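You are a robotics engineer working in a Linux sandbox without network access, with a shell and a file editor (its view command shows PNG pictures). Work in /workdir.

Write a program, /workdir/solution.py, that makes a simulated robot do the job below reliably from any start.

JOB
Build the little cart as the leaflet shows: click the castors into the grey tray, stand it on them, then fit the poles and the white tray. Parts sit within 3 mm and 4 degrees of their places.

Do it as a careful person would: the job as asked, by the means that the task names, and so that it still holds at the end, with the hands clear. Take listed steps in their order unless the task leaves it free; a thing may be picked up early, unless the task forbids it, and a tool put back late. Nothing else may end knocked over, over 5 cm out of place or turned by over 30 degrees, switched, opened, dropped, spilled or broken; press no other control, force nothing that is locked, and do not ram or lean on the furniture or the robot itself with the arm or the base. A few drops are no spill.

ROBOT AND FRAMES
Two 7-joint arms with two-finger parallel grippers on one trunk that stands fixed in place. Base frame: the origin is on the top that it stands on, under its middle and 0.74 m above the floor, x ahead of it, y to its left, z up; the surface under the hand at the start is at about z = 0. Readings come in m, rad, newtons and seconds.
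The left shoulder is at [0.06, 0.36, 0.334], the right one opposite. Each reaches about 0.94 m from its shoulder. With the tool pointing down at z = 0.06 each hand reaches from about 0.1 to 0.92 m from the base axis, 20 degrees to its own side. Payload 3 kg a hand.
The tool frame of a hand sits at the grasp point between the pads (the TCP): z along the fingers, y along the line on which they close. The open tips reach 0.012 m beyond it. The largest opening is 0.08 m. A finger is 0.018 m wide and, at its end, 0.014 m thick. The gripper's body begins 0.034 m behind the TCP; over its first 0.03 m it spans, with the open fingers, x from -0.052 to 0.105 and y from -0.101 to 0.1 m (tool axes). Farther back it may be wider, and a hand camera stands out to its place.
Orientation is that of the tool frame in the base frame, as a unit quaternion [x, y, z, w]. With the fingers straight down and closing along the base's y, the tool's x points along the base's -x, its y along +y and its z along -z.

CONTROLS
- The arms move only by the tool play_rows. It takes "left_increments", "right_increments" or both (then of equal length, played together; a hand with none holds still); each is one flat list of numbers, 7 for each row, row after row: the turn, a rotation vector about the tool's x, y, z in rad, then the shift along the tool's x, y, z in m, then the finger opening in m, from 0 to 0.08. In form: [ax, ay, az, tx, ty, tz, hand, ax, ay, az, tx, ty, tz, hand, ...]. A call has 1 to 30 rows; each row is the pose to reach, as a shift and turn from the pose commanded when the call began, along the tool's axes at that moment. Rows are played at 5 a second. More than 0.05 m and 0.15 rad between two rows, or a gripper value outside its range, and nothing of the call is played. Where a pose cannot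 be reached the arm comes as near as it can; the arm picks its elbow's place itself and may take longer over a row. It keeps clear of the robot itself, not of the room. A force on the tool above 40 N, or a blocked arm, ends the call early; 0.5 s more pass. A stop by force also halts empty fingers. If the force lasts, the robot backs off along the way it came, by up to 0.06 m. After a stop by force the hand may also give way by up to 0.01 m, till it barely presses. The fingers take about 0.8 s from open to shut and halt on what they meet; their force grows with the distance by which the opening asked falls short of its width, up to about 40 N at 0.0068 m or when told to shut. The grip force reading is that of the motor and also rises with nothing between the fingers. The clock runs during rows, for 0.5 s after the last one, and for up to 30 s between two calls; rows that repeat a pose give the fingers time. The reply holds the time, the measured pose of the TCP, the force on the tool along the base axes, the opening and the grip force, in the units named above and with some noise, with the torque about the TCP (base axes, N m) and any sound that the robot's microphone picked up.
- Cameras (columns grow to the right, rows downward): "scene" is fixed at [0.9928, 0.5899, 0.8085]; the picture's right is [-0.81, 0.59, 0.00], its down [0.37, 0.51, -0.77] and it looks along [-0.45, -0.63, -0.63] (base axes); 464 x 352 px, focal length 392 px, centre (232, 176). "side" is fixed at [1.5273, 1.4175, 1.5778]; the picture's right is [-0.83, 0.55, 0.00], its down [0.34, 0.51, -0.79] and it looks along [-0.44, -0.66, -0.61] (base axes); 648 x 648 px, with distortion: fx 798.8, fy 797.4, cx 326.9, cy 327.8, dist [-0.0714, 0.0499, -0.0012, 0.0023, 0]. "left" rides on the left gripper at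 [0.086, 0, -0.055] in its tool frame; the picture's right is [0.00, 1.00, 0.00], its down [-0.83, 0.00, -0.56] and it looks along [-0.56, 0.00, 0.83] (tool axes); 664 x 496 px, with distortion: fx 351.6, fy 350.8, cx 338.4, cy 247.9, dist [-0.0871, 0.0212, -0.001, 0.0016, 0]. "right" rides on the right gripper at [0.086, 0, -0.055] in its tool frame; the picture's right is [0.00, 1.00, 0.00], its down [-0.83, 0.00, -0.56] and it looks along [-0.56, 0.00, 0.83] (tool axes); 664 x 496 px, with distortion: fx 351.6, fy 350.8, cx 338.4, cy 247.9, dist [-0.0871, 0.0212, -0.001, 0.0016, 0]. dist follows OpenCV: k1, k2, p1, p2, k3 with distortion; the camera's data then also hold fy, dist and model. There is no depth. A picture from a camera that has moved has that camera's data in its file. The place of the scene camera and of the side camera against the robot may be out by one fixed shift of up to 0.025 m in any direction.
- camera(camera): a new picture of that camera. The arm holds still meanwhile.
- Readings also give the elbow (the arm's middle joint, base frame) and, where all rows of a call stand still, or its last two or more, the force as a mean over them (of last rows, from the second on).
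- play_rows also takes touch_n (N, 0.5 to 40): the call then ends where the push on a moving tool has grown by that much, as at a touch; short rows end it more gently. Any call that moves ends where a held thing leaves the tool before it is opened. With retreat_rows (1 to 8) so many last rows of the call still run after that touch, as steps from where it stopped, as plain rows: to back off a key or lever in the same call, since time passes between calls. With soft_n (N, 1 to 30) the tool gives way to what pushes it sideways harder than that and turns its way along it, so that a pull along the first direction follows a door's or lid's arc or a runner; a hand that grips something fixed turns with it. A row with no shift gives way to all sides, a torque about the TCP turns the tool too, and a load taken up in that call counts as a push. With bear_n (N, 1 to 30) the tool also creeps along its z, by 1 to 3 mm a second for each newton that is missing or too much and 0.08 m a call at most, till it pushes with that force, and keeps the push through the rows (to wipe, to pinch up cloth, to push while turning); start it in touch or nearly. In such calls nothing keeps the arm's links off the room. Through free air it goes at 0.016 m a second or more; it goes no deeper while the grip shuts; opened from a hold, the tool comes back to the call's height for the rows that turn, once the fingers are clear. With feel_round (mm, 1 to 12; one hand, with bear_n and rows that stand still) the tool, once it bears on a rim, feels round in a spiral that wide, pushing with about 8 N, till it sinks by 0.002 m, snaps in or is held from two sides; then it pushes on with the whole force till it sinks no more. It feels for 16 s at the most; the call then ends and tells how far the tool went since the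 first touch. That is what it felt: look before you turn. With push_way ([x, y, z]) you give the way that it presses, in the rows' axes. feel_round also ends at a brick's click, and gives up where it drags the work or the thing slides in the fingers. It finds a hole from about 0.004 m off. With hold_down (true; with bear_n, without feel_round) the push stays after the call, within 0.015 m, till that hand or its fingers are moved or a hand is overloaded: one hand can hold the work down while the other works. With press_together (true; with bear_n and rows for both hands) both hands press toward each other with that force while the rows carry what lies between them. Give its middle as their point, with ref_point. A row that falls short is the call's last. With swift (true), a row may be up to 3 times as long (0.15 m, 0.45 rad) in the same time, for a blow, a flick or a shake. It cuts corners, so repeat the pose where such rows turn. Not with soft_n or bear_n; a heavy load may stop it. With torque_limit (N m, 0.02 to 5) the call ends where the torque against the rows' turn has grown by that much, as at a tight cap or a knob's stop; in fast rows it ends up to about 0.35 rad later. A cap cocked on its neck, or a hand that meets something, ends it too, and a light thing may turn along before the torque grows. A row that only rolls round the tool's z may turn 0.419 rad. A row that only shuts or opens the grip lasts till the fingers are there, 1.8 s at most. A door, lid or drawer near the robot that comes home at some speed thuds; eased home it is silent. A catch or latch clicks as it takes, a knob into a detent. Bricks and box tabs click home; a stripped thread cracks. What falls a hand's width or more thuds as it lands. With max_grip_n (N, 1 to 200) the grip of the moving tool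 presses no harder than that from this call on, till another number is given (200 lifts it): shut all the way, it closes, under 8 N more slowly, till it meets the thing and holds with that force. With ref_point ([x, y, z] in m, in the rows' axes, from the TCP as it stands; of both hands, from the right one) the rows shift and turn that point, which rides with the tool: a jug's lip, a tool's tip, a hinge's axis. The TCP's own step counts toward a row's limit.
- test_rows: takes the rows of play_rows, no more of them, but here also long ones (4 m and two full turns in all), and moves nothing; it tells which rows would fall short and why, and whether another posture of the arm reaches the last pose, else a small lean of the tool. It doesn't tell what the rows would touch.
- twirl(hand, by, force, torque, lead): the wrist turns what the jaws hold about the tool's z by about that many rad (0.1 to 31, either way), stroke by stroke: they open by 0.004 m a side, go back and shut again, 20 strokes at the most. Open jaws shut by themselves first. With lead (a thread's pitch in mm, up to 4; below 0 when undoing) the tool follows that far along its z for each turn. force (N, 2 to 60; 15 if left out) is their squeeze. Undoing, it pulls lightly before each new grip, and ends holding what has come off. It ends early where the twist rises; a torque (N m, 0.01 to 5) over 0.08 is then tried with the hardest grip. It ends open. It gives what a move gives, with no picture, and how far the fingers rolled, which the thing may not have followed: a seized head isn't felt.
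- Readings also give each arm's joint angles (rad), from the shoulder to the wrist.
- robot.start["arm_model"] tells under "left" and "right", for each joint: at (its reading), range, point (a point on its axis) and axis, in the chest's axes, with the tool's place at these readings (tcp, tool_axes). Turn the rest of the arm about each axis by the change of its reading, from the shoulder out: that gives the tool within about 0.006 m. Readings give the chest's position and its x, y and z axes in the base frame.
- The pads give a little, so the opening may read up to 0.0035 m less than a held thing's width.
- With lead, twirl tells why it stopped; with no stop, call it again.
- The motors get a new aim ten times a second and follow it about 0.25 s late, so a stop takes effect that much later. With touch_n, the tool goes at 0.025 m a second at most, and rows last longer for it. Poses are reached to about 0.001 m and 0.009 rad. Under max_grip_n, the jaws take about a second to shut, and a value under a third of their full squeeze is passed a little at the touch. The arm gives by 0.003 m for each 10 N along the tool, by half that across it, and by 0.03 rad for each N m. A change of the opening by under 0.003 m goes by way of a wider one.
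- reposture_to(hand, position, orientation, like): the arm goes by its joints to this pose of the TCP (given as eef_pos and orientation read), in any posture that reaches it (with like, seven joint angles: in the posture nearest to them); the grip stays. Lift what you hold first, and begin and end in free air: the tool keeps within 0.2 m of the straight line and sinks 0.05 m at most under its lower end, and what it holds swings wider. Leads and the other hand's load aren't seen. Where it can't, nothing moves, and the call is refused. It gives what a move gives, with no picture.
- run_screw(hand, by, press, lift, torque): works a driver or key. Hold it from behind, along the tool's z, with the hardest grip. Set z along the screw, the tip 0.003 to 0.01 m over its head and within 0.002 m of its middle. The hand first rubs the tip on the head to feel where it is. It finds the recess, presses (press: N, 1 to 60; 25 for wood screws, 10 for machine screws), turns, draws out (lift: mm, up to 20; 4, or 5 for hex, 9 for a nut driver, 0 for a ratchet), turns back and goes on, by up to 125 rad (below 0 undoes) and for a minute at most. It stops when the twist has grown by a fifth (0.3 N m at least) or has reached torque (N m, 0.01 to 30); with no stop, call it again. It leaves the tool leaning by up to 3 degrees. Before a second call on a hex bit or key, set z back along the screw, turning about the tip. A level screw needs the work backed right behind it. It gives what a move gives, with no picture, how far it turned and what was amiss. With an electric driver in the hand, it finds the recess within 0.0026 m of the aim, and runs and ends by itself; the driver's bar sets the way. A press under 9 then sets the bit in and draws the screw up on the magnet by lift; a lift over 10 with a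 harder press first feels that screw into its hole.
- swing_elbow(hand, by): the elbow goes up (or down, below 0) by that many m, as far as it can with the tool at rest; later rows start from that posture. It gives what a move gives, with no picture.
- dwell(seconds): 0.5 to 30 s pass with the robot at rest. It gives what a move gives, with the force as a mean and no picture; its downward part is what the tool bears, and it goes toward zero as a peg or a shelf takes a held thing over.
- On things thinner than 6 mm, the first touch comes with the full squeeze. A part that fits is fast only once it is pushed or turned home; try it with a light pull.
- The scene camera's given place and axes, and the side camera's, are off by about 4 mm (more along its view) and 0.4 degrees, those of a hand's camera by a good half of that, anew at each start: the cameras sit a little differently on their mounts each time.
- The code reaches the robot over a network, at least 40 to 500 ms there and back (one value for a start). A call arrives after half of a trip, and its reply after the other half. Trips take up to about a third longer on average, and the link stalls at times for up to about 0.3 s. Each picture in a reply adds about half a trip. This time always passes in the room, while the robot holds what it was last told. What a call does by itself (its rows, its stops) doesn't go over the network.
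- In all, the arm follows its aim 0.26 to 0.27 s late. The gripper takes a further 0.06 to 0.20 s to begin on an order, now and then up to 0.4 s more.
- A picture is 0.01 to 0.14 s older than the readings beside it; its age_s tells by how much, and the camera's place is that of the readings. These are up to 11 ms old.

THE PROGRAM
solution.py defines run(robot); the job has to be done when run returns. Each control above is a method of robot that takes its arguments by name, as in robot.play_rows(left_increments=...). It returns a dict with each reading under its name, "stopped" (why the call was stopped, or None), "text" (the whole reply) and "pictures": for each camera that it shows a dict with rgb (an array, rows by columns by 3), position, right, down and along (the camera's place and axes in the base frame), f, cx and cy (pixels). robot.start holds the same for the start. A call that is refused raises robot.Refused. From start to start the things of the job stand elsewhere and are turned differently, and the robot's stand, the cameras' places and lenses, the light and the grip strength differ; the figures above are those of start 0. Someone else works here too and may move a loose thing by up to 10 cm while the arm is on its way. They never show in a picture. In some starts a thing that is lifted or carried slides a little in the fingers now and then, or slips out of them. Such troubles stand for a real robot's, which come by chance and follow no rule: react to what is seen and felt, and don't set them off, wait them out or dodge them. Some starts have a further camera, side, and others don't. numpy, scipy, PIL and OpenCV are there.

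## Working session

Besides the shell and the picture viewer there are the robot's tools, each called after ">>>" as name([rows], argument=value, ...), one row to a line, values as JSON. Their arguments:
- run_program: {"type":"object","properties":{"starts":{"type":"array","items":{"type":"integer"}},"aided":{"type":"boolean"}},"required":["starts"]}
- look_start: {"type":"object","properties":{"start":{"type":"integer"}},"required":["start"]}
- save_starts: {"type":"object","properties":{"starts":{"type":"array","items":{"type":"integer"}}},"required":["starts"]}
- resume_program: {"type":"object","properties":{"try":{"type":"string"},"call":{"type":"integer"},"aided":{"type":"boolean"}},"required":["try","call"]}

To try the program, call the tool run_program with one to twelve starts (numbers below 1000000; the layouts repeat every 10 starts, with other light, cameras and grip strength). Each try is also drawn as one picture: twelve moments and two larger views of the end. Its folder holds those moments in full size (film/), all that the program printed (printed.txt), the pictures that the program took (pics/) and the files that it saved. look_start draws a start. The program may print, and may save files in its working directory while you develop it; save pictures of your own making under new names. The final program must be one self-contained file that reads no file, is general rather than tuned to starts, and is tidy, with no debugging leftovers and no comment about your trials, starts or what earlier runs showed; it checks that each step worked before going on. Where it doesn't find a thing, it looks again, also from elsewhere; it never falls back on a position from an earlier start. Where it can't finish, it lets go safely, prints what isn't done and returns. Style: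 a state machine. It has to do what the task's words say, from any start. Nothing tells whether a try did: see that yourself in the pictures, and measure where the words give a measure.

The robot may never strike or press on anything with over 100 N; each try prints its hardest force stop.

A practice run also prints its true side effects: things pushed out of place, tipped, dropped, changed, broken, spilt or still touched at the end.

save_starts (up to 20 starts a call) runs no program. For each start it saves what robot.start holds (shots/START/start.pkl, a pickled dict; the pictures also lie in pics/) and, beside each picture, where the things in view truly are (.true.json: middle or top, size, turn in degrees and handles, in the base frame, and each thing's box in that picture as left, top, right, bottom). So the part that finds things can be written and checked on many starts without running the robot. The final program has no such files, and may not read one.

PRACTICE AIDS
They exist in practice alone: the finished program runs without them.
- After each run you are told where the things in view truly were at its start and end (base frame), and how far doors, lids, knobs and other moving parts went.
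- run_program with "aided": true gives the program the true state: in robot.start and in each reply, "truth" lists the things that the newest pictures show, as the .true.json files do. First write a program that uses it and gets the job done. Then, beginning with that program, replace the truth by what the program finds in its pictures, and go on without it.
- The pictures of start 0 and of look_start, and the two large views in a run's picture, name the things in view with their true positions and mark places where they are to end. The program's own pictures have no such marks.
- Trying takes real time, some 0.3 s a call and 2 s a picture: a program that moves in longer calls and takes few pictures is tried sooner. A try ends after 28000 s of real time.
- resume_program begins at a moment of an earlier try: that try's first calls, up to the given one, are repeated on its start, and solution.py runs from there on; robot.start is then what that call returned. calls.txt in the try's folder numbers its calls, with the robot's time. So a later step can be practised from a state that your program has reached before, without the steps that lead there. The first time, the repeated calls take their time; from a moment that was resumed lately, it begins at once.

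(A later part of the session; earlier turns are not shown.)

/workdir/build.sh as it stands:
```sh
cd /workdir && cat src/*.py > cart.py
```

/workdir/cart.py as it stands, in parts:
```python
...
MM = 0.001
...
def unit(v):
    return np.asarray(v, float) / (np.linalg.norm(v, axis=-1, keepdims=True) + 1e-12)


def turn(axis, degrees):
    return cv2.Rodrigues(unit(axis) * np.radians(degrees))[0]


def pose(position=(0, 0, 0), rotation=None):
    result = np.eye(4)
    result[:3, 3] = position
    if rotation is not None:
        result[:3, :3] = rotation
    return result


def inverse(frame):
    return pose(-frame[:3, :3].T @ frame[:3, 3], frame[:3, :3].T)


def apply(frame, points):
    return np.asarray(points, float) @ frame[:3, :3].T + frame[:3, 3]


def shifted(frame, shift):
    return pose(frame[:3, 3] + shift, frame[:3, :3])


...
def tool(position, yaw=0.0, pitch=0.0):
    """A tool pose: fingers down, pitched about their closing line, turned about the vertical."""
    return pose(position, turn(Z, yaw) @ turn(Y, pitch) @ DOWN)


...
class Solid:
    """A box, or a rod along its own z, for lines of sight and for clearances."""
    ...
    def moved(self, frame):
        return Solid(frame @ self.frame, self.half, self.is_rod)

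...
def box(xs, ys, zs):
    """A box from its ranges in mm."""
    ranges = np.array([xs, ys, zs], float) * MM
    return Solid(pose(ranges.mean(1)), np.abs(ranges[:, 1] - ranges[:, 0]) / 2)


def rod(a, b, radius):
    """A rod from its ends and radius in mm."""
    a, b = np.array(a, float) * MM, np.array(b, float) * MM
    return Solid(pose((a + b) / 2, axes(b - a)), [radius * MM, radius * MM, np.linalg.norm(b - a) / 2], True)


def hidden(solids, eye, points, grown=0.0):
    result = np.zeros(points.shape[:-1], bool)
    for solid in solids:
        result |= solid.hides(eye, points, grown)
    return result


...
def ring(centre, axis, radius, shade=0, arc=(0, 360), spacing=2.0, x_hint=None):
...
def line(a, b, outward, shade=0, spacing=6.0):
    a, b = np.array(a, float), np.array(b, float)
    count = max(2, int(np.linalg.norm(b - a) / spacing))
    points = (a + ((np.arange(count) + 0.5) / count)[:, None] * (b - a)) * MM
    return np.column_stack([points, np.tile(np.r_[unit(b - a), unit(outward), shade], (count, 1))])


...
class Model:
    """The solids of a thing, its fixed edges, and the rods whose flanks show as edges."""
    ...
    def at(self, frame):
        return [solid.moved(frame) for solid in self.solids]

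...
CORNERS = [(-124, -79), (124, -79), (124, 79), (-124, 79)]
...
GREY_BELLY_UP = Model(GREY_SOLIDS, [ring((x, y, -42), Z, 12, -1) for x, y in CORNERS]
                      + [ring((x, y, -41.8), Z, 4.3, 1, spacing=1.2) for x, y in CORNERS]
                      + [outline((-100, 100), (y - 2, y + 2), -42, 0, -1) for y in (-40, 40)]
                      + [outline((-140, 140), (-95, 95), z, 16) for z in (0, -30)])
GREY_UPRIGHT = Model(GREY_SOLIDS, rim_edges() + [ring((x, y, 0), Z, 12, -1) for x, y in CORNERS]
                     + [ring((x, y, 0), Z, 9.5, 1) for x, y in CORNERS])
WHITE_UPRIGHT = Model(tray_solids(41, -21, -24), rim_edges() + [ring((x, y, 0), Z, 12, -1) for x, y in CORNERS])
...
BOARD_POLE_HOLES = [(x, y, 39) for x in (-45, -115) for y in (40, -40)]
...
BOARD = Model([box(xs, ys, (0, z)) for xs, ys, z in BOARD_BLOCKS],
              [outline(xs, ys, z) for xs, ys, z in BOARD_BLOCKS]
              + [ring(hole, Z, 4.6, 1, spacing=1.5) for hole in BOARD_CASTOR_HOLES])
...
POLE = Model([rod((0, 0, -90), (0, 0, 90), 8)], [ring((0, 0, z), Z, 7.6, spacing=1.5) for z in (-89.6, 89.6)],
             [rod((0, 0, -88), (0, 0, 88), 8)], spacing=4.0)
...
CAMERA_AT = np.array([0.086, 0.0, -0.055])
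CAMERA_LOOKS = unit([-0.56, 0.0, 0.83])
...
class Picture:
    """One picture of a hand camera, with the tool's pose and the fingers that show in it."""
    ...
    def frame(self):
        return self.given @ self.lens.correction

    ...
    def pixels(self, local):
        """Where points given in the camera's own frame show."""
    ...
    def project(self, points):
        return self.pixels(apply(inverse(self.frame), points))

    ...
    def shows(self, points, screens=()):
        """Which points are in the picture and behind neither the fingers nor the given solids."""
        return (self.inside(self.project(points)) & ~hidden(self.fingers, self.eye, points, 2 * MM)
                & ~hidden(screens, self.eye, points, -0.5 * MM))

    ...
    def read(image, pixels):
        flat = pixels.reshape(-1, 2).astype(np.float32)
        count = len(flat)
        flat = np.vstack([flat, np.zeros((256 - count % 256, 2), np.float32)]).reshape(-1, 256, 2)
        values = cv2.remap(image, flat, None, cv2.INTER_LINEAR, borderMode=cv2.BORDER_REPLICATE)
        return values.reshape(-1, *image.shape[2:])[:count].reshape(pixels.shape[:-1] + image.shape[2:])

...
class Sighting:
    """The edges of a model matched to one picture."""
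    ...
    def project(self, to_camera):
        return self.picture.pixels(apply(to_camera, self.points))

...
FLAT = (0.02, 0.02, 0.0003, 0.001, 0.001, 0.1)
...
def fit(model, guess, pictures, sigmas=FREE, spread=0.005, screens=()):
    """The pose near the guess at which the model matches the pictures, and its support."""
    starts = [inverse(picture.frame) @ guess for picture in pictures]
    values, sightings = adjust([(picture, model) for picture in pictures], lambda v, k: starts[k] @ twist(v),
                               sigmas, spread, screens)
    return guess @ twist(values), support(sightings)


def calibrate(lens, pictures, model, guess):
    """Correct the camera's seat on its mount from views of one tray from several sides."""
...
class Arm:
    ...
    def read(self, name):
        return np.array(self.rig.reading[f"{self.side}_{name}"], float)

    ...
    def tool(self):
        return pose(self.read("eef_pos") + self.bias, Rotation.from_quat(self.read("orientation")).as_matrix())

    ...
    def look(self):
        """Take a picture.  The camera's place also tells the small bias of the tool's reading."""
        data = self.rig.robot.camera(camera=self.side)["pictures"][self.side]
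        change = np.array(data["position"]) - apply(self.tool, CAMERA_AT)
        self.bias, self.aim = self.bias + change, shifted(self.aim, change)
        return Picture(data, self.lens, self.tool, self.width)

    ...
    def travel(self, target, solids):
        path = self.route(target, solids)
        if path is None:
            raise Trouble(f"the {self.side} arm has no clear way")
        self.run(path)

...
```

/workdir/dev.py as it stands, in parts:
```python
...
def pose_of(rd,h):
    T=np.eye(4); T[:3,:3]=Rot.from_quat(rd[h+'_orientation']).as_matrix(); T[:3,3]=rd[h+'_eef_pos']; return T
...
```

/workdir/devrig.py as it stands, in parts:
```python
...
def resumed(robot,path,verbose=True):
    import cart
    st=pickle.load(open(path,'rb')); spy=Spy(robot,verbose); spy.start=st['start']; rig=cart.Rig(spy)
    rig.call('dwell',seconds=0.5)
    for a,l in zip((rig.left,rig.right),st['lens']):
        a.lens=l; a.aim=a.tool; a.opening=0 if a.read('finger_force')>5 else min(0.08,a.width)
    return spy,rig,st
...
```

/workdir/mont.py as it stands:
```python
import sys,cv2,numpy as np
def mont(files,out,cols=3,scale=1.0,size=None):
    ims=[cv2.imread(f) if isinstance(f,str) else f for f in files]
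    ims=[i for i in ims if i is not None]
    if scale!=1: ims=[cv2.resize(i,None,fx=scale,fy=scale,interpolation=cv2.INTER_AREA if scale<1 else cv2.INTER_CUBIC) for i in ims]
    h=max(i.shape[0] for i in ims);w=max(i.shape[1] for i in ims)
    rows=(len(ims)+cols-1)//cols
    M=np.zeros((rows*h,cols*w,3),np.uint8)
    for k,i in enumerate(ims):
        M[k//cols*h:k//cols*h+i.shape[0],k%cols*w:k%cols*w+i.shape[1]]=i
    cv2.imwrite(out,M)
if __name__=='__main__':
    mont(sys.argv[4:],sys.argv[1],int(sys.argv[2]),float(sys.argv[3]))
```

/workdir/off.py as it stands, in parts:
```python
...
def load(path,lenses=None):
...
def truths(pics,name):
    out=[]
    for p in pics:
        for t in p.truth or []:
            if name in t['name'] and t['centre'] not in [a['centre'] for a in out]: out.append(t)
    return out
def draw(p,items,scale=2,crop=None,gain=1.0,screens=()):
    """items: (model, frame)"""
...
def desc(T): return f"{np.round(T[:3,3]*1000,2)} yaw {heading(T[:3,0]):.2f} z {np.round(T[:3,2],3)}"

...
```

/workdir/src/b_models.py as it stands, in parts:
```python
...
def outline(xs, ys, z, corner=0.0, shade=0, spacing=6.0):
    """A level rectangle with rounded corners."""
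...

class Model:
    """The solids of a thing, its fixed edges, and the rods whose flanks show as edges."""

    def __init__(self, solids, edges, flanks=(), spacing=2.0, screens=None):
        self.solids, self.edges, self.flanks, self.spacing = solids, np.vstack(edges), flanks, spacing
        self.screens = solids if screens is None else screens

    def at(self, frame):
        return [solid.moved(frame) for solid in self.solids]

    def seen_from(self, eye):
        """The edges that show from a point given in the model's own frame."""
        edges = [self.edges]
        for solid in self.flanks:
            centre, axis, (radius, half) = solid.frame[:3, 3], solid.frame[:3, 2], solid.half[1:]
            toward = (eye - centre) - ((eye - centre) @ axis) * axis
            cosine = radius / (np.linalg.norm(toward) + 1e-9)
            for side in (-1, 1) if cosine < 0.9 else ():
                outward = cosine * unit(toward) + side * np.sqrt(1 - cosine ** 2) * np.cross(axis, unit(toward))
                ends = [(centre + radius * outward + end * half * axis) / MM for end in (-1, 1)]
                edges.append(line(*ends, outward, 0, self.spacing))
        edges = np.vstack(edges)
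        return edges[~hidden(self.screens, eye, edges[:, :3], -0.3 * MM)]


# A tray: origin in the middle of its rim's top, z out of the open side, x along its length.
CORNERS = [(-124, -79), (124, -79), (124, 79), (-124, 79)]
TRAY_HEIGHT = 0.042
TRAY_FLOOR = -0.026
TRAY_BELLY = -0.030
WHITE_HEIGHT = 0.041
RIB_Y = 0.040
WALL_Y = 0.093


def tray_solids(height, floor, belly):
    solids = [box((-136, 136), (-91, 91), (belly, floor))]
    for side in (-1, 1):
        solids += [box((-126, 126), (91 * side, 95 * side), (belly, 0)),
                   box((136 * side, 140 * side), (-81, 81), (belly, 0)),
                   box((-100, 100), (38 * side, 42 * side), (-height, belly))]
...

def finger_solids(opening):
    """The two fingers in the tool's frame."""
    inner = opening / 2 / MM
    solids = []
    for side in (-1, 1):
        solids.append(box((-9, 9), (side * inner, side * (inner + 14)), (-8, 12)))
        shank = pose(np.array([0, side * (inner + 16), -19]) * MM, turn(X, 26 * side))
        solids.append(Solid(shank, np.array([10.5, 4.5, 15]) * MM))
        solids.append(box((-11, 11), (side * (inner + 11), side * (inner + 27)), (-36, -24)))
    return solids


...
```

```bash
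cd /workdir
cat > heat.py <<'E'
from off import *
def heat(items,maker,As,Zs,side=None,screens=None):
    """items (pic,T); maker(a,z)->edges. signed gradient mean along outward"""
    H=np.zeros((len(Zs),len(As))); N=H.copy(); HA=H.copy()
    for p,T in items:
        tc=inverse(p.frame)@T; eye=inverse(tc)[:3,3]; lum=np.log(p.smooth.mean(-1)+20)
        for i,z in enumerate(Zs):
            E=np.array([maker(a,z) for a in As]); P=E[...,:3]
            px=p.pixels(apply(tc,P)); t=p.pixels(apply(tc,P+1e-4*E[...,3:6]))-px; o=p.pixels(apply(tc,P+1e-4*E[...,6:9]))-px
            n=unit(t)[...,::-1]*(1,-1); n*=np.sign((n*o).sum(-1))[...,None]
            ok=p.shows(apply(T,P))
            if side: ok&=side*((eye-P)*E[...,6:9]).sum(-1)>0
            g=Picture.read(lum,px+0.5*n)-Picture.read(lum,px-0.5*n)
            H[i]+=(g*ok).sum(1); N[i]+=ok.sum(1)
    return H/np.maximum(N,1)
def show(H,As,Zs,title):
    k=np.abs(H).max(); im=np.zeros(H.shape+(3,)); im[...,2]=np.clip(H/k,0,1)**.7; im[...,1]=np.clip(-H/k,0,1)**.7; im[...,0]=im[...,1]
    im=cv2.resize((im*255).astype(np.uint8),(400,330),interpolation=cv2.INTER_CUBIC)
    for a in As:
        if abs(a%2)<1e-6: x=int((a-As[0]+(As[1]-As[0])/2)/(len(As)*(As[1]-As[0]))*400); cv2.putText(im,str(int(a)),(x-6,325),0,.4,(0,255,255)); cv2.line(im,(x,300),(x,312),(0,255,255))
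    for z in Zs:
        if abs(z%4)<1e-6: y=int((z-Zs[0]+(Zs[1]-Zs[0])/2)/(len(Zs)*(Zs[1]-Zs[0]))*330); cv2.putText(im,str(int(z)),(0,y+4),0,.4,(0,255,255))
    cv2.putText(im,title+f' {k:.2f}',(60,14),0,.5,(255,255,255))
    from scipy.ndimage import maximum_filter
    A=np.abs(H); pk=np.argwhere((A==maximum_filter(A,5))&(A>0.25*k)); print(title,[(float(As[j]),float(Zs[i]),round(float(H[i,j]),2)) for i,j in sorted(pk,key=lambda q:-A[q[0],q[1]])[:7]])
    return im
def rings(r,z):
    a=np.radians(np.arange(0,360,15)); o=np.column_stack([np.cos(a),np.sin(a),0*a])
    return np.vstack([np.column_stack([(np.array([x,y,z])+r*o)*MM,np.cross(Z,o),o]) for x,y in CORNERS])
def walls(d,z):
    u=np.linspace(-1,1,12); E=[]
    for s in(-1,1):
        E+=[[100*t*MM,s*(95+d)*MM,z*MM,1,0,0,0,s,0] for t in u]+[[s*(140+d)*MM,55*t*MM,z*MM,0,1,0,s,0,0] for t in u]
    return np.array(E)
E
cat > t2.py <<'E'
from heat import *
gi=[];wi=[]
for s in range(0,10,2):
    pics,L=load(f'008_start{s}')
    g=truths(pics,'grey')[0]; w=truths(pics,'white')[0]
    G=pose([*g['centre'][:2],0],turn(Z,g['yaw'])@turn(X,180)); W=pose([*w['centre'][:2],0.041],turn(Z,w['yaw']))
    R=[p for p in pics if p.hand=='right' and p.tag=='calib']; Lp=[p for p in pics if p.hand=='left' and p.tag=='calib']
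    G2,sg=calibrate(L['right'],R,GREY_BELLY_UP,G); W2,sw=calibrate(L['left'],Lp,WHITE_UPRIGHT,W)
    gi+=[(p,G2) for p in R]; wi+=[(p,W2) for p in Lp]
ims=[]
Zs=np.arange(-46,6,1.); Rs=np.arange(2,15,.25); Ds=np.arange(-9,4,.25)
ims.append(show(heat(gi,rings,Rs,Zs),Rs,Zs,'grey ring'))
ims.append(show(heat(gi,walls,Ds,Zs,1),Ds,Zs,'grey near'))
ims.append(show(heat(gi,walls,Ds,Zs,-1),Ds,Zs,'grey far'))
ims.append(show(heat(wi,rings,Rs,Zs),Rs,Zs,'white ring'))
ims.append(show(heat(wi,walls,Ds,Zs,1),Ds,Zs,'white near'))
ims.append(show(heat(wi,walls,Ds,Zs,-1),Ds,Zs,'white far'))
st=pickle.load(open('v/state13.pkl','rb')); L={'left':st['lens'][0],'right':st['lens'][1]}
ui=[]
pics=load('014_start2',L)[0]+load('013_start2',L)[0][-1:]
for p in pics:
    if p.tag in('socket','cart') or p.tag.startswith('phover'):
        T,s=fit(GREY_UPRIGHT,st['G'],[p],FLAT,0.005); ui.append((p,T)); print(p.tag,desc(T),s)
ims.append(show(heat(ui,rings,Rs,Zs),Rs,Zs,'up ring'))
ims.append(show(heat(ui,walls,Ds,Zs,1),Ds,Zs,'up near'))
ims.append(show(heat(ui,walls,Ds,Zs,-1),Ds,Zs,'up far'))
mont(ims,'v/a.png',3)
E
python t2.py
```

```text
grey ring [(3.75, -41.0, 0.33), (12.25, -42.0, -0.16)]
grey near [(1.0, -41.0, -0.19), (0.75, -35.0, -0.19), (0.5, -12.0, -0.18), (0.25, -2.0, -0.17)]
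grey far [(0.0, -30.0, -0.18)]
white ring [(12.0, -1.0, -0.2), (14.0, 5.0, -0.11)]
white near [(0.75, -10.0, -0.38), (0.5, -16.0, -0.38), (-3.25, -1.0, 0.27), (-3.5, -7.0, 0.27), (-3.75, -12.0, 0.26)]
white far [(0.25, 0.0, -0.3), (-3.25, 0.0, 0.09), (-4.0, -16.0, 0.08)]
socket [495.39 -70.06  89.02] yaw -89.17 z [ 0. -0.  1.] 0.6698452234268188
socket [492.54 -69.25  89.02] yaw -89.61 z [-0.  0.  1.] 0.7237043976783752
phover0 [495.55 -70.98  89.  ] yaw -89.58 z [ 0. -0.  1.] 0.711104691028595
phover1 [495.33 -69.73  89.  ] yaw -89.44 z [0. 0. 1.] 0.5519692301750183
phover2 [490.93 -69.78  89.04] yaw -89.48 z [-0. -0.  1.] 0.49451640248298645
phover3 [491.46 -71.23  89.01] yaw -89.36 z [-0.  0.  1.] 0.38060465455055237
cart [488.15 -70.05  89.02] yaw -89.91 z [ 0. -0.  1.] 0.4656195640563965
up ring [(7.25, -2.0, 0.18), (12.5, 0.0, -0.11), (4.0, -29.0, -0.05), (8.25, -30.0, 0.05)]
up near [(0.0, 1.0, 0.14), (1.25, 5.0, 0.13), (-1.5, -4.0, 0.13), (-3.5, -11.0, 0.13), (-0.25, -11.0, -0.11), (3.75, 3.0, -0.11), (0.0, -33.0, -0.1)]
up far [(-3.0, -6.0, 0.1), (-4.5, -5.0, 0.1), (1.0, -6.0, -0.1), (-5.5, 3.0, 0.07), (-9.0, -25.0, -0.06), (-3.25, 0.0, 0.06), (-8.25, -1.0, 0.06)]
```

View /workdir/v/a.png

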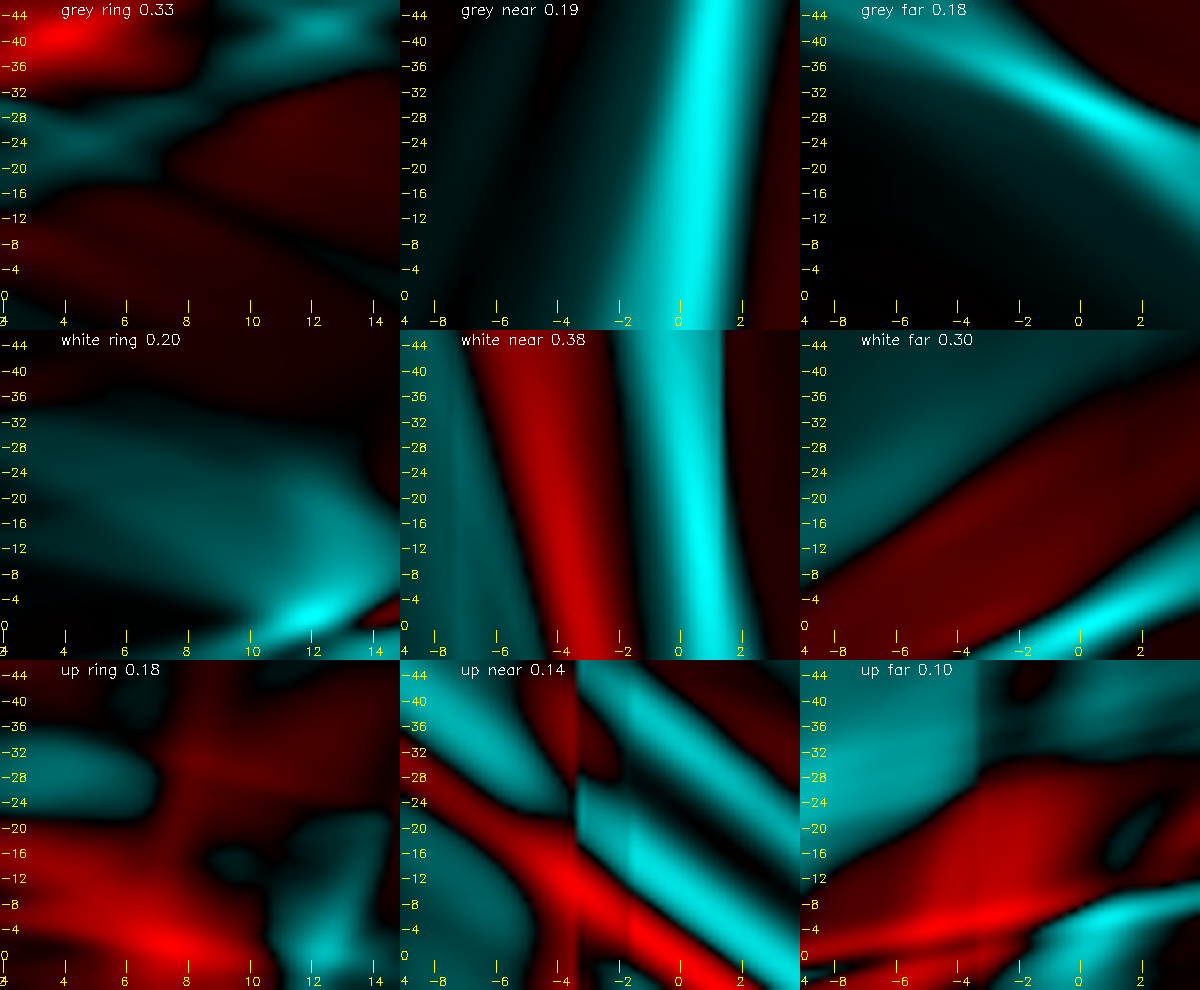

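```bash
cd /workdir; cat > solution.py <<'E'
import sys; sys.path.insert(0,'/workdir')
from devrig import *
from cart import *
def run(robot):
    spy,rig,st=resumed(robot,'/workdir/v/state13.pkl',False); L,R=rig.left,rig.right; G,B,W=st['G'],st['B'],st['W']
    poles=[pose(apply(B,np.array(h)*MM)*[1,1,0]+[0,0,0.099]) for h in BOARD_POLE_HOLES]
    room=[box((-500,1500),(-1500,1500),(-100,0)),box((-500,1500),(-900,-700),(0,2000)),Solid(pose([0.28,-0.03,0],turn(Y,-25))@pose([-0.05,0,0.15]),[0.05,0.25,0.15])]+BOARD.at(B)+WHITE_UPRIGHT.at(W)+GREY_UPRIGHT.at(G)+[s for p in poles for s in POLE.at(p)]
    spy.tag='cartview'
    def view(t,d,yaw,pitch):
        T=tool([0,0,0],yaw,pitch); return shifted(T,np.array(t)-T[:3,:3]@(CAMERA_AT+d*CAMERA_LOOKS))
    for t,d,yaw,pitch in (([0.49,-0.07,0.08],0.3,170,0),([0.56,0.05,0.08],0.16,170,0),([0.56,0.05,0.08],0.16,170,30),([0.41,0.05,0.08],0.16,90,0),([0.41,-0.19,0.08],0.2,90,10),([0.49,-0.07,0.08],0.3,90,0),([0.56,0.05,0.08],0.16,0,0),([0.49,-0.07,0.08],0.3,0,20),([0.56,-0.19,0.08],0.16,-45,-15)):
        try: R.travel(view(t,d,yaw,pitch),room); R.look()
        except Trouble as e: print(t,e)
    R.travel(tool([0.5,-0.4,0.35],0),room)
    spy.tag='cartside'
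    for t,d,yaw,pitch in (([0.49,0.06,0.07],0.22,-90,-25),([0.56,0.06,0.07],0.2,-135,-30)):
        try: L.travel(view(t,d,yaw,pitch),room); L.look()
        except Trouble as e: print(t,e)
E
```

```text
(no output)
```

>>> resume_program(try="013_start2", call=106, aided=true)

```text
start 2: the program ran to its end; ended at 254 s after 24 calls; force stops 0; side effects: none; picture: runs/017_start2/film.png
truly, at the start (base frame, m): grey cart tray middle [0.483, -0.058, 0.021], turned 84.0 degrees; cart pole middle [0.465, -0.443, 0.099], turned 0.0 degrees; cart pole middle [0.465, -0.363, 0.099], turned 0.0 degrees; cart pole middle [0.395, -0.443, 0.099], turned 0.0 degrees; cart pole middle [0.395, -0.363, 0.099], turned 0.0 degrees; white cart tray middle [0.567, 0.244, 0.021], turned 4.0 degrees; castor middle [0.615, -0.443, 0.043], turned 90.0 degrees; castor middle [0.615, -0.363, 0.043], turned 90.0 degrees; castor middle [0.535, -0.443, 0.043], turned 90.0 degrees; castor middle [0.535, -0.363, 0.043], turned 90.0 degrees; cart parts board middle [0.51, -0.403, 0.02], turned 90.0 degrees
truly, at the end (base frame, m): grey cart tray middle [0.493, -0.07, 0.068], turned -90.0 degrees; cart pole middle [0.465, -0.443, 0.099], turned 0.0 degrees; cart pole middle [0.465, -0.363, 0.099], turned 0.0 degrees; cart pole middle [0.395, -0.443, 0.099], turned 0.0 degrees; cart pole middle [0.395, -0.363, 0.099], turned 0.0 degrees; white cart tray middle [0.567, 0.244, 0.021], turned 4.0 degrees; castor middle [0.406, -0.194, 0.03], turned -89.0 degrees; castor middle [0.404, 0.052, 0.03], turned -90.0 degrees; castor middle [0.56, 0.053, 0.03], turned -90.0 degrees; castor middle [0.562, -0.193, 0.03], turned -90.0 degrees; cart parts board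 middle [0.51, -0.403, 0.02], turned 90.0 degrees; cart leaflet middle [0.181, -0.009, 0.133], turned 96.0 degrees
```

```bash
cd /workdir; cat > t3.py <<'E'
from heat import *
st=pickle.load(open('v/state13.pkl','rb')); L={'left':st['lens'][0],'right':st['lens'][1]}
pics=load('017_start2',L)[0]
M=Model(GREY_SOLIDS,[ring((x,y,0),Z,12,-1) for x,y in CORNERS]+[ring((x,y,-1),Z,8,1) for x,y in CORNERS],screens=[])
T,s=fit(M,st['G'],pics,FLAT,0.003); print(desc(T),s)
ui=[(p,T) for p in pics]; ims=[]
Zs=np.arange(-46,6,1.); Rs=np.arange(2,15,.25); Ds=np.arange(-9,4,.25)
ims.append(show(heat(ui,rings,Rs,Zs),Rs,Zs,'up ring'))
ims.append(show(heat(ui,walls,Ds,Zs,1),Ds,Zs,'up near'))
ims.append(show(heat(ui,walls,Ds,Zs,-1),Ds,Zs,'up far'))
for p in (pics[1],pics[2],pics[-1]):
    c=p.project(apply(T,np.array([-124,79,-10])*MM)); ims.append(cv2.resize(cv2.getRectSubPix(bgr(p,0.6),(133,110),(float(c[0]),float(c[1]))),(400,330),interpolation=cv2.INTER_CUBIC))
mont(ims,'v/a.png',3)
E
python t3.py
```

```text
[492.87 -70.17  89.35] yaw -89.54 z [-0. -0.  1.] 0.541273832321167
up ring [(7.25, 0.0, 0.21), (12.5, 1.0, -0.09)]
up near [(-0.5, -7.0, -0.09), (-3.25, -5.0, 0.09), (0.25, -27.0, -0.08), (2.5, -5.0, -0.06), (3.5, 5.0, -0.06), (1.0, 0.0, -0.06), (-9.0, -34.0, -0.05)]
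up far [(-3.5, -5.0, 0.11), (0.0, -5.0, -0.09), (-9.0, -25.0, -0.07), (-6.25, -26.0, -0.06), (-4.5, -17.0, 0.05), (2.5, -38.0, -0.04), (3.25, -44.0, -0.03)]
```

View /workdir/v/a.png

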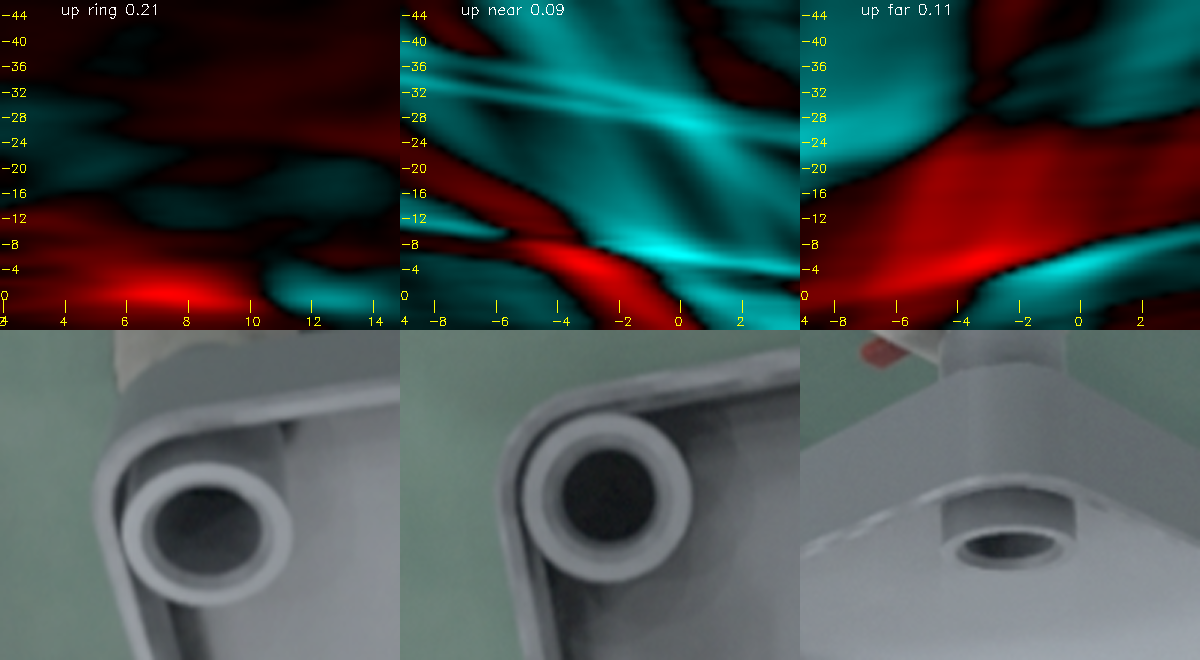

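```bash
cd /workdir; python - <<'E'
s=open('src/b_models.py').read()
a=s.index("class Model:"); b=s.index("def finger_solids")
s=s[:a]+'''class Model:
    """The solids of a thing, its fixed edges, and the rods whose flanks show as edges.

    A flank is (rod, shade, lowest z, highest z).  The screens are what hides an edge.
    """

    def __init__(self, solids, edges, flanks=(), spacing=2.0, screens=None):
        self.solids, self.edges, self.flanks, self.spacing = solids, np.vstack(edges), flanks, spacing
        self.screens = solids if screens is None else screens

    def at(self, frame):
        return [solid.moved(frame) for solid in self.solids]

    def seen_from(self, eye):
        """The edges that show from a point given in the model's own frame."""
        edges = [self.edges]
        for solid, shade, lowest, highest in self.flanks:
            centre, axis, (radius, half) = solid.frame[:3, 3], solid.frame[:3, 2], solid.half[1:]
            toward = (eye - centre) - ((eye - centre) @ axis) * axis
            cosine = radius / (np.linalg.norm(toward) + 1e-9)
            for side in (-1, 1) if cosine < 0.9 else ():
                outward = cosine * unit(toward) + side * np.sqrt(1 - cosine ** 2) * np.cross(axis, unit(toward))
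                ends = [(centre + radius * outward + end * half * axis) / MM for end in (-1, 1)]
                flank = line(*ends, outward, shade, self.spacing)
                edges.append(flank[(flank[:, 2] > lowest * MM) & (flank[:, 2] < highest * MM)])
        edges = np.vstack(edges)
        return edges[~hidden(self.screens, eye, edges[:, :3], -0.3 * MM)]


# A tray: origin between the tops of its corner posts, z out of the open side, x along it.
CORNERS = [(-124, -79), (124, -79), (124, 79), (-124, 79)]
GREY_HEIGHT = 0.042
GREY_RIM = -0.006
GREY_BELLY = -0.030
WHITE_HEIGHT = 0.041
RIB_Y = 0.040
WALL_Y = 0.093
SOCKET_DEPTH = 0.024
WHITE_SOCKET_DEPTH = 0.020


def tray(height, rim, belly, edges):
    shell = [box((-137, 137), (-92, 92), (belly, belly + 4))]
    for side in (-1, 1):
        shell += [box((-126, 126), (92 * side, 95 * side), (belly, rim)),
                  box((137 * side, 140 * side), (-81, 81), (belly, rim)),
                  box((-100, 100), (38 * side, 42 * side), (-height, belly))]
    posts = [rod((x, y, -height), (x, y, 0), 12) for x, y in CORNERS]
    cores = [rod((x, y, 2.5 - height), (x, y, -2.5), 12) for x, y in CORNERS]
    edges = edges + [outline((-140, 140), (-95, 95), z, 16) for z in (rim, belly)]
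    return Model(shell + posts, edges, [(post, 0, -height, belly - 1) for post in posts], 2.5, shell + cores)


GREY_BELLY_UP = tray(42, -6, -30, [ring((x, y, -42), Z, 12, -1) for x, y in CORNERS]
                     + [ring((x, y, -40.7), Z, 4.2, 1, spacing=1.0) for x, y in CORNERS]
                     + [outline((-100, 100), (y - 2, y + 2), -42, 0, -1) for y in (-40, 40)])
GREY_UPRIGHT = tray(42, -6, -30, [ring((x, y, 0), Z, 12, -1) for x, y in CORNERS]
                    + [ring((x, y, -0.7), Z, 8.7, 1) for x, y in CORNERS]
                    + [outline((-137, 137), (-92, 92), -6, 13, 1)])
WHITE_UPRIGHT = tray(41, 0, -24, [ring((x, y, -1), Z, 12, -1) for x, y in CORNERS]
                     + [outline((-137, 137), (-92, 92), 0, 13, 1)])

# The parts board: origin under its middle, x from the poles' block to the castors' block.
BOARD_CASTOR_HOLES = np.array([(x, y, 24) for x in (115, 35) for y in (40, -40)]) * MM
BOARD_POLE_HOLES = np.array([(x, y, 39) for x in (-45, -115) for y in (40, -40)]) * MM
BOARD_POLE_DEPTH = 0.030
BOARD_BLOCKS = [((-155, 155), (-95, 95), 9), ((15, 135), (-70, 70), 24), ((-140, -20), (-70, 70), 39)]
BOARD = Model([box(xs, ys, (0, z)) for xs, ys, z in BOARD_BLOCKS],
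              [outline(xs, ys, z) for xs, ys, z in BOARD_BLOCKS])

# A castor: origin in the middle of the axle, z along the stem, x toward the stem's side.
WHEEL_RADIUS = 0.020
WHEEL_WIDTH = 0.036
TRAIL = 0.010
SHOULDER = 0.027
STEM_TIP = 0.039
WHEELS = [rod((0, 4.5 * side, 0), (0, 18 * side, 0), 20) for side in (-1, 1)]
DISC = rod((0, -4.5, 0), (0, 4.5, 0), 19)
HOOD = rod((0, -18, 0), (0, 18, 0), 22)
HOOD_LIP = -5.5
NECK = rod((10, 0, 10), (10, 0, 27), 10)
STEM = rod((10, 0, 27), (10, 0, 39), 3.9)
TAB = box((-30, -16), (-4, 4), (11.3, 15))

# A pole: origin in its middle, z along it.
POLE_LENGTH = 0.180
POLE_RADIUS = 0.008
POLE = Model([rod((0, 0, -90), (0, 0, 90), 8)], [ring((0, 0, z), Z, 7.6, spacing=1.5) for z in (-89.6, 89.6)],
             [(rod((0, 0, -88), (0, 0, 88), 8), 0, -90, 90)], spacing=4.0)


'''+s[b:]
open('src/b_models.py','w').write(s)
E
cat > t4.py <<'E'
from off import *
P0=dict(R=20,W=18,bev=1.0,dw=4.5,dr=19.5,HR=22.2,HW=17.5,lip=14.5,sh=27,tip=39,nr=10,sr=3.9,tx=-30,tz0=11.3,tz1=15,tw=4,trail=10,nb=0.7)
def make(R,W,bev,dw,dr,HR,HW,lip,sh,tip,nr,sr,tx,tz0,tz1,tw,trail,nb):
    lz=-HR*np.sin(np.radians(lip)); lx=HR*np.cos(np.radians(lip))
    # ring about Y with x_hint X: angle a -> cos a X + sin a (-Z)
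    open_arc=(lip+3,180-lip-3); covered=(180-lip,360+lip)
    E=[]
    for s in(-1,1):
        E+=[ring((0,s*(W-bev*0.3),0),Y,R-bev*0.3,1,open_arc,1.5,X), ring((0,s*HW,0),Y,HR,0,covered,1.5,X)]
        d=ring((0,s*dw,0),Y,R,-1,open_arc,1.5,X); d[:,6:9]=s*Y; E.append(d)
        E.append(line((s*lx,-HW,lz),(s*lx,HW,lz),-Z,0,1.5))
        E+=[line((tx,s*tw,z),(-19,s*tw,z),s*Y,0,1.5) for z in (tz0,tz1)]
    E+=[line((tx,-tw,z),(tx,tw,z),-X,0,1.5) for z in (tz0,tz1)]
    E+=[ring((trail,0,sh-nb*0.3),Z,nr-nb*0.3,0,spacing=1.5),ring((trail,0,tip-0.4),Z,sr-0.4,0,spacing=1.0)]
    wheels=[rod((0,dw*s,0),(0,(W-bev)*s,0),R) for s in(-1,1)]; disc=rod((0,-dw,0),(0,dw,0),dr); hood=rod((0,-HW,0),(0,HW,0),HR)
    neck=rod((trail,0,10),(trail,0,sh),nr); stem=rod((trail,0,sh),(trail,0,tip),sr); tab=box((tx,-16),(-tw,tw),(tz0,tz1))
    scr=[rod((0,-W+0.5,0),(0,W-0.5,0),R-0.5),rod((trail,0,10),(trail,0,sh-0.5),nr-0.3),stem,tab]
    return Model(scr,E,[(w,1,-30,lz) for w in wheels]+[(disc,0,-30,lz),(hood,0,lz,30),(neck,0,17,sh-1),(stem,0,sh,tip-1)],1.5,scr)
items=[]
pics,L=load('004_start2')
HOLD=pose([0,0,0.002],turn(Z,180)@turn(Z,180))
for p in pics:
    if p.tag.startswith('cast'):
        T=dev.pose_of(p.rd,'right'); items.append([p,T@HOLD,[s.moved(T) for s in finger_solids(0.0356)]])
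st=pickle.load(open('v/state13.pkl','rb')); L={'left':st['lens'][0],'right':st['lens'][1]}
for p in load('013_start2',L)[0]:
    if p.tag in('lifted0','hover1','hover2','lifted3'): items.append([p,p.tool@pose([-0.005 if p.tag[-1] in '23' else 0,0,0.002]),[]])
    if p.tag in('over0','over2'):
        for x,y in ((0.615,-0.363),(0.615,-0.443),(0.535,-0.363),(0.535,-0.443))[2*(p.tag=='over2'):]: items.append([p,pose([x,y,0.052],turn(X,180)),[]])
M=make(**P0)
def refit(M,spread):
    for it in items: it[1],s=fit(M,it[1],[it[0]],(0.005,0.005,0.005,.1,.1,.1),spread,it[2]); it[3:]=[s]
def score(M):
    t=0
    for p,T,scr,_ in items:
        s=Sighting(p,M,inverse(p.frame)@T,0.0008,scr); t+=np.mean(np.clip(s.strengths/0.05,0,1)*np.exp(-0.5*(s.offsets/0.8)**2))
    return t/len(items)
refit(M,0.004); print(score(M),np.round([i[3] for i in items],2))
P=dict(P0)
for rnd in range(4):
    for k in P:
        if k in('W','trail'): continue
        st_=(2.0 if k=='lip' else 0.4)*(1 if rnd<2 else 0.5); best=max((score(make(**{**P,k:P[k]+d*st_})),P[k]+d*st_) for d in(-1,0,1)); P[k]=round(best[1],2)
    M=make(**P); refit(M,0.001); print(round(score(M),3),P)
print(np.round([i[3] for i in items],2))
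for p,T,scr,s in items: print(p.tag,desc(inverse(p.tool)@T) if p.tag[:4] in('lift','hove') else desc(T))
ims=[]
for p,T,scr,s in [items[i] for i in (0,1,5,7,8,11,12,14)]:
    d=np.linalg.norm(T[:3,3]-p.eye); r=351*0.036/d; c=p.project(apply(T,[0,0,0.008])); ims.append(cv2.resize(draw(p,[(M,T)],170/r,(c[0],c[1],r),1.3,scr),(340,340)))
mont(ims,'v/a.png',4)
E
python t4.py
```

```text
0.5816805361731686 [0.64 0.8  0.74 0.8  0.65 0.71 0.76 0.57 0.62 0.74 0.59 0.59 0.52 0.59 0.63 0.52 0.52]
0.649 {'R': 20.0, 'W': 18, 'bev': 1.0, 'dw': 4.1, 'dr': 19.5, 'HR': 22.2, 'HW': 17.1, 'lip': 14.5, 'sh': 27.0, 'tip': 38.6, 'nr': 10.0, 'sr': 3.9, 'tx': -29.6, 'tz0': 11.3, 'tz1': 15.0, 'tw': 3.6, 'trail': 10, 'nb': 0.7}
0.671 {'R': 20.0, 'W': 18, 'bev': 1.0, 'dw': 4.1, 'dr': 19.5, 'HR': 22.2, 'HW': 16.7, 'lip': 14.5, 'sh': 27.0, 'tip': 38.6, 'nr': 10.0, 'sr': 3.9, 'tx': -29.2, 'tz0': 11.3, 'tz1': 15.0, 'tw': 3.2, 'trail': 10, 'nb': 0.7}
0.677 {'R': 20.0, 'W': 18, 'bev': 1.0, 'dw': 4.1, 'dr': 19.5, 'HR': 22.2, 'HW': 16.7, 'lip': 14.5, 'sh': 27.0, 'tip': 38.8, 'nr': 10.2, 'sr': 3.9, 'tx': -29.0, 'tz0': 11.3, 'tz1': 15.0, 'tw': 3.4, 'trail': 10, 'nb': 0.9}
0.677 {'R': 20.0, 'W': 18, 'bev': 1.0, 'dw': 4.1, 'dr': 19.5, 'HR': 22.2, 'HW': 16.7, 'lip': 14.5, 'sh': 27.0, 'tip': 38.6, 'nr': 10.2, 'sr': 3.9, 'tx': -29.2, 'tz0': 11.3, 'tz1': 14.8, 'tw': 3.2, 'trail': 10, 'nb': 0.7}
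[0.76 0.83 0.71 0.8  0.71 0.78 0.84 0.83 0.77 0.79 0.74 0.69 0.65 0.78 0.74 0.68 0.67]
cast179 [ 503.35 -155.14  296.77] yaw 1.34 z [-0.014  0.101 -0.995]
cast135 [ 501.63 -147.15  298.04] yaw -45.95 z [ 0.004  0.008 -1.   ]
cast90 [ 500.92 -145.98  297.04] yaw -88.68 z [-0.004 -0.01  -1.   ]
cast45 [ 502.01 -147.75  297.29] yaw -132.90 z [-0.007  0.004 -1.   ]
cast0 [ 502.07 -155.8   298.42] yaw 179.61 z [-0.016  0.074 -0.997]
cast-45 [ 502.05 -149.79  296.82] yaw 133.66 z [-0.016  0.02  -1.   ]
cast-80 [ 501.   -147.57  297.41] yaw 99.98 z [-0.007 -0.005 -1.   ]
over0 [ 615.47 -362.56   53.51] yaw -0.09 z [-0.035  0.002 -0.999]
over0 [ 614.8  -443.82   52.31] yaw 0.56 z [-0.025 -0.02  -0.999]
over0 [ 535.68 -362.27   54.04] yaw -1.21 z [-0.005  0.011 -1.   ]
over0 [ 534.39 -443.74   53.39] yaw 2.36 z [-0.02  -0.049 -0.999]
lifted0 [-2.25 -0.38  0.65] yaw 0.30 z [-0.034  0.016  0.999]
hover1 [ 0.01 -0.4   0.26] yaw 0.11 z [-0.035  0.001  0.999]
over2 [ 535.82 -362.74   53.83] yaw 0.31 z [ 0.059 -0.008 -0.998]
over2 [ 533.93 -444.6    52.06] yaw 0.83 z [ 0.02  -0.031 -0.999]
hover2 [-5.63 -0.17  1.36] yaw -0.44 z [-0.031  0.004  1.   ]
lifted3 [-6.35 -0.44  1.39] yaw -0.18 z [-0.026 -0.002  1.   ]
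```

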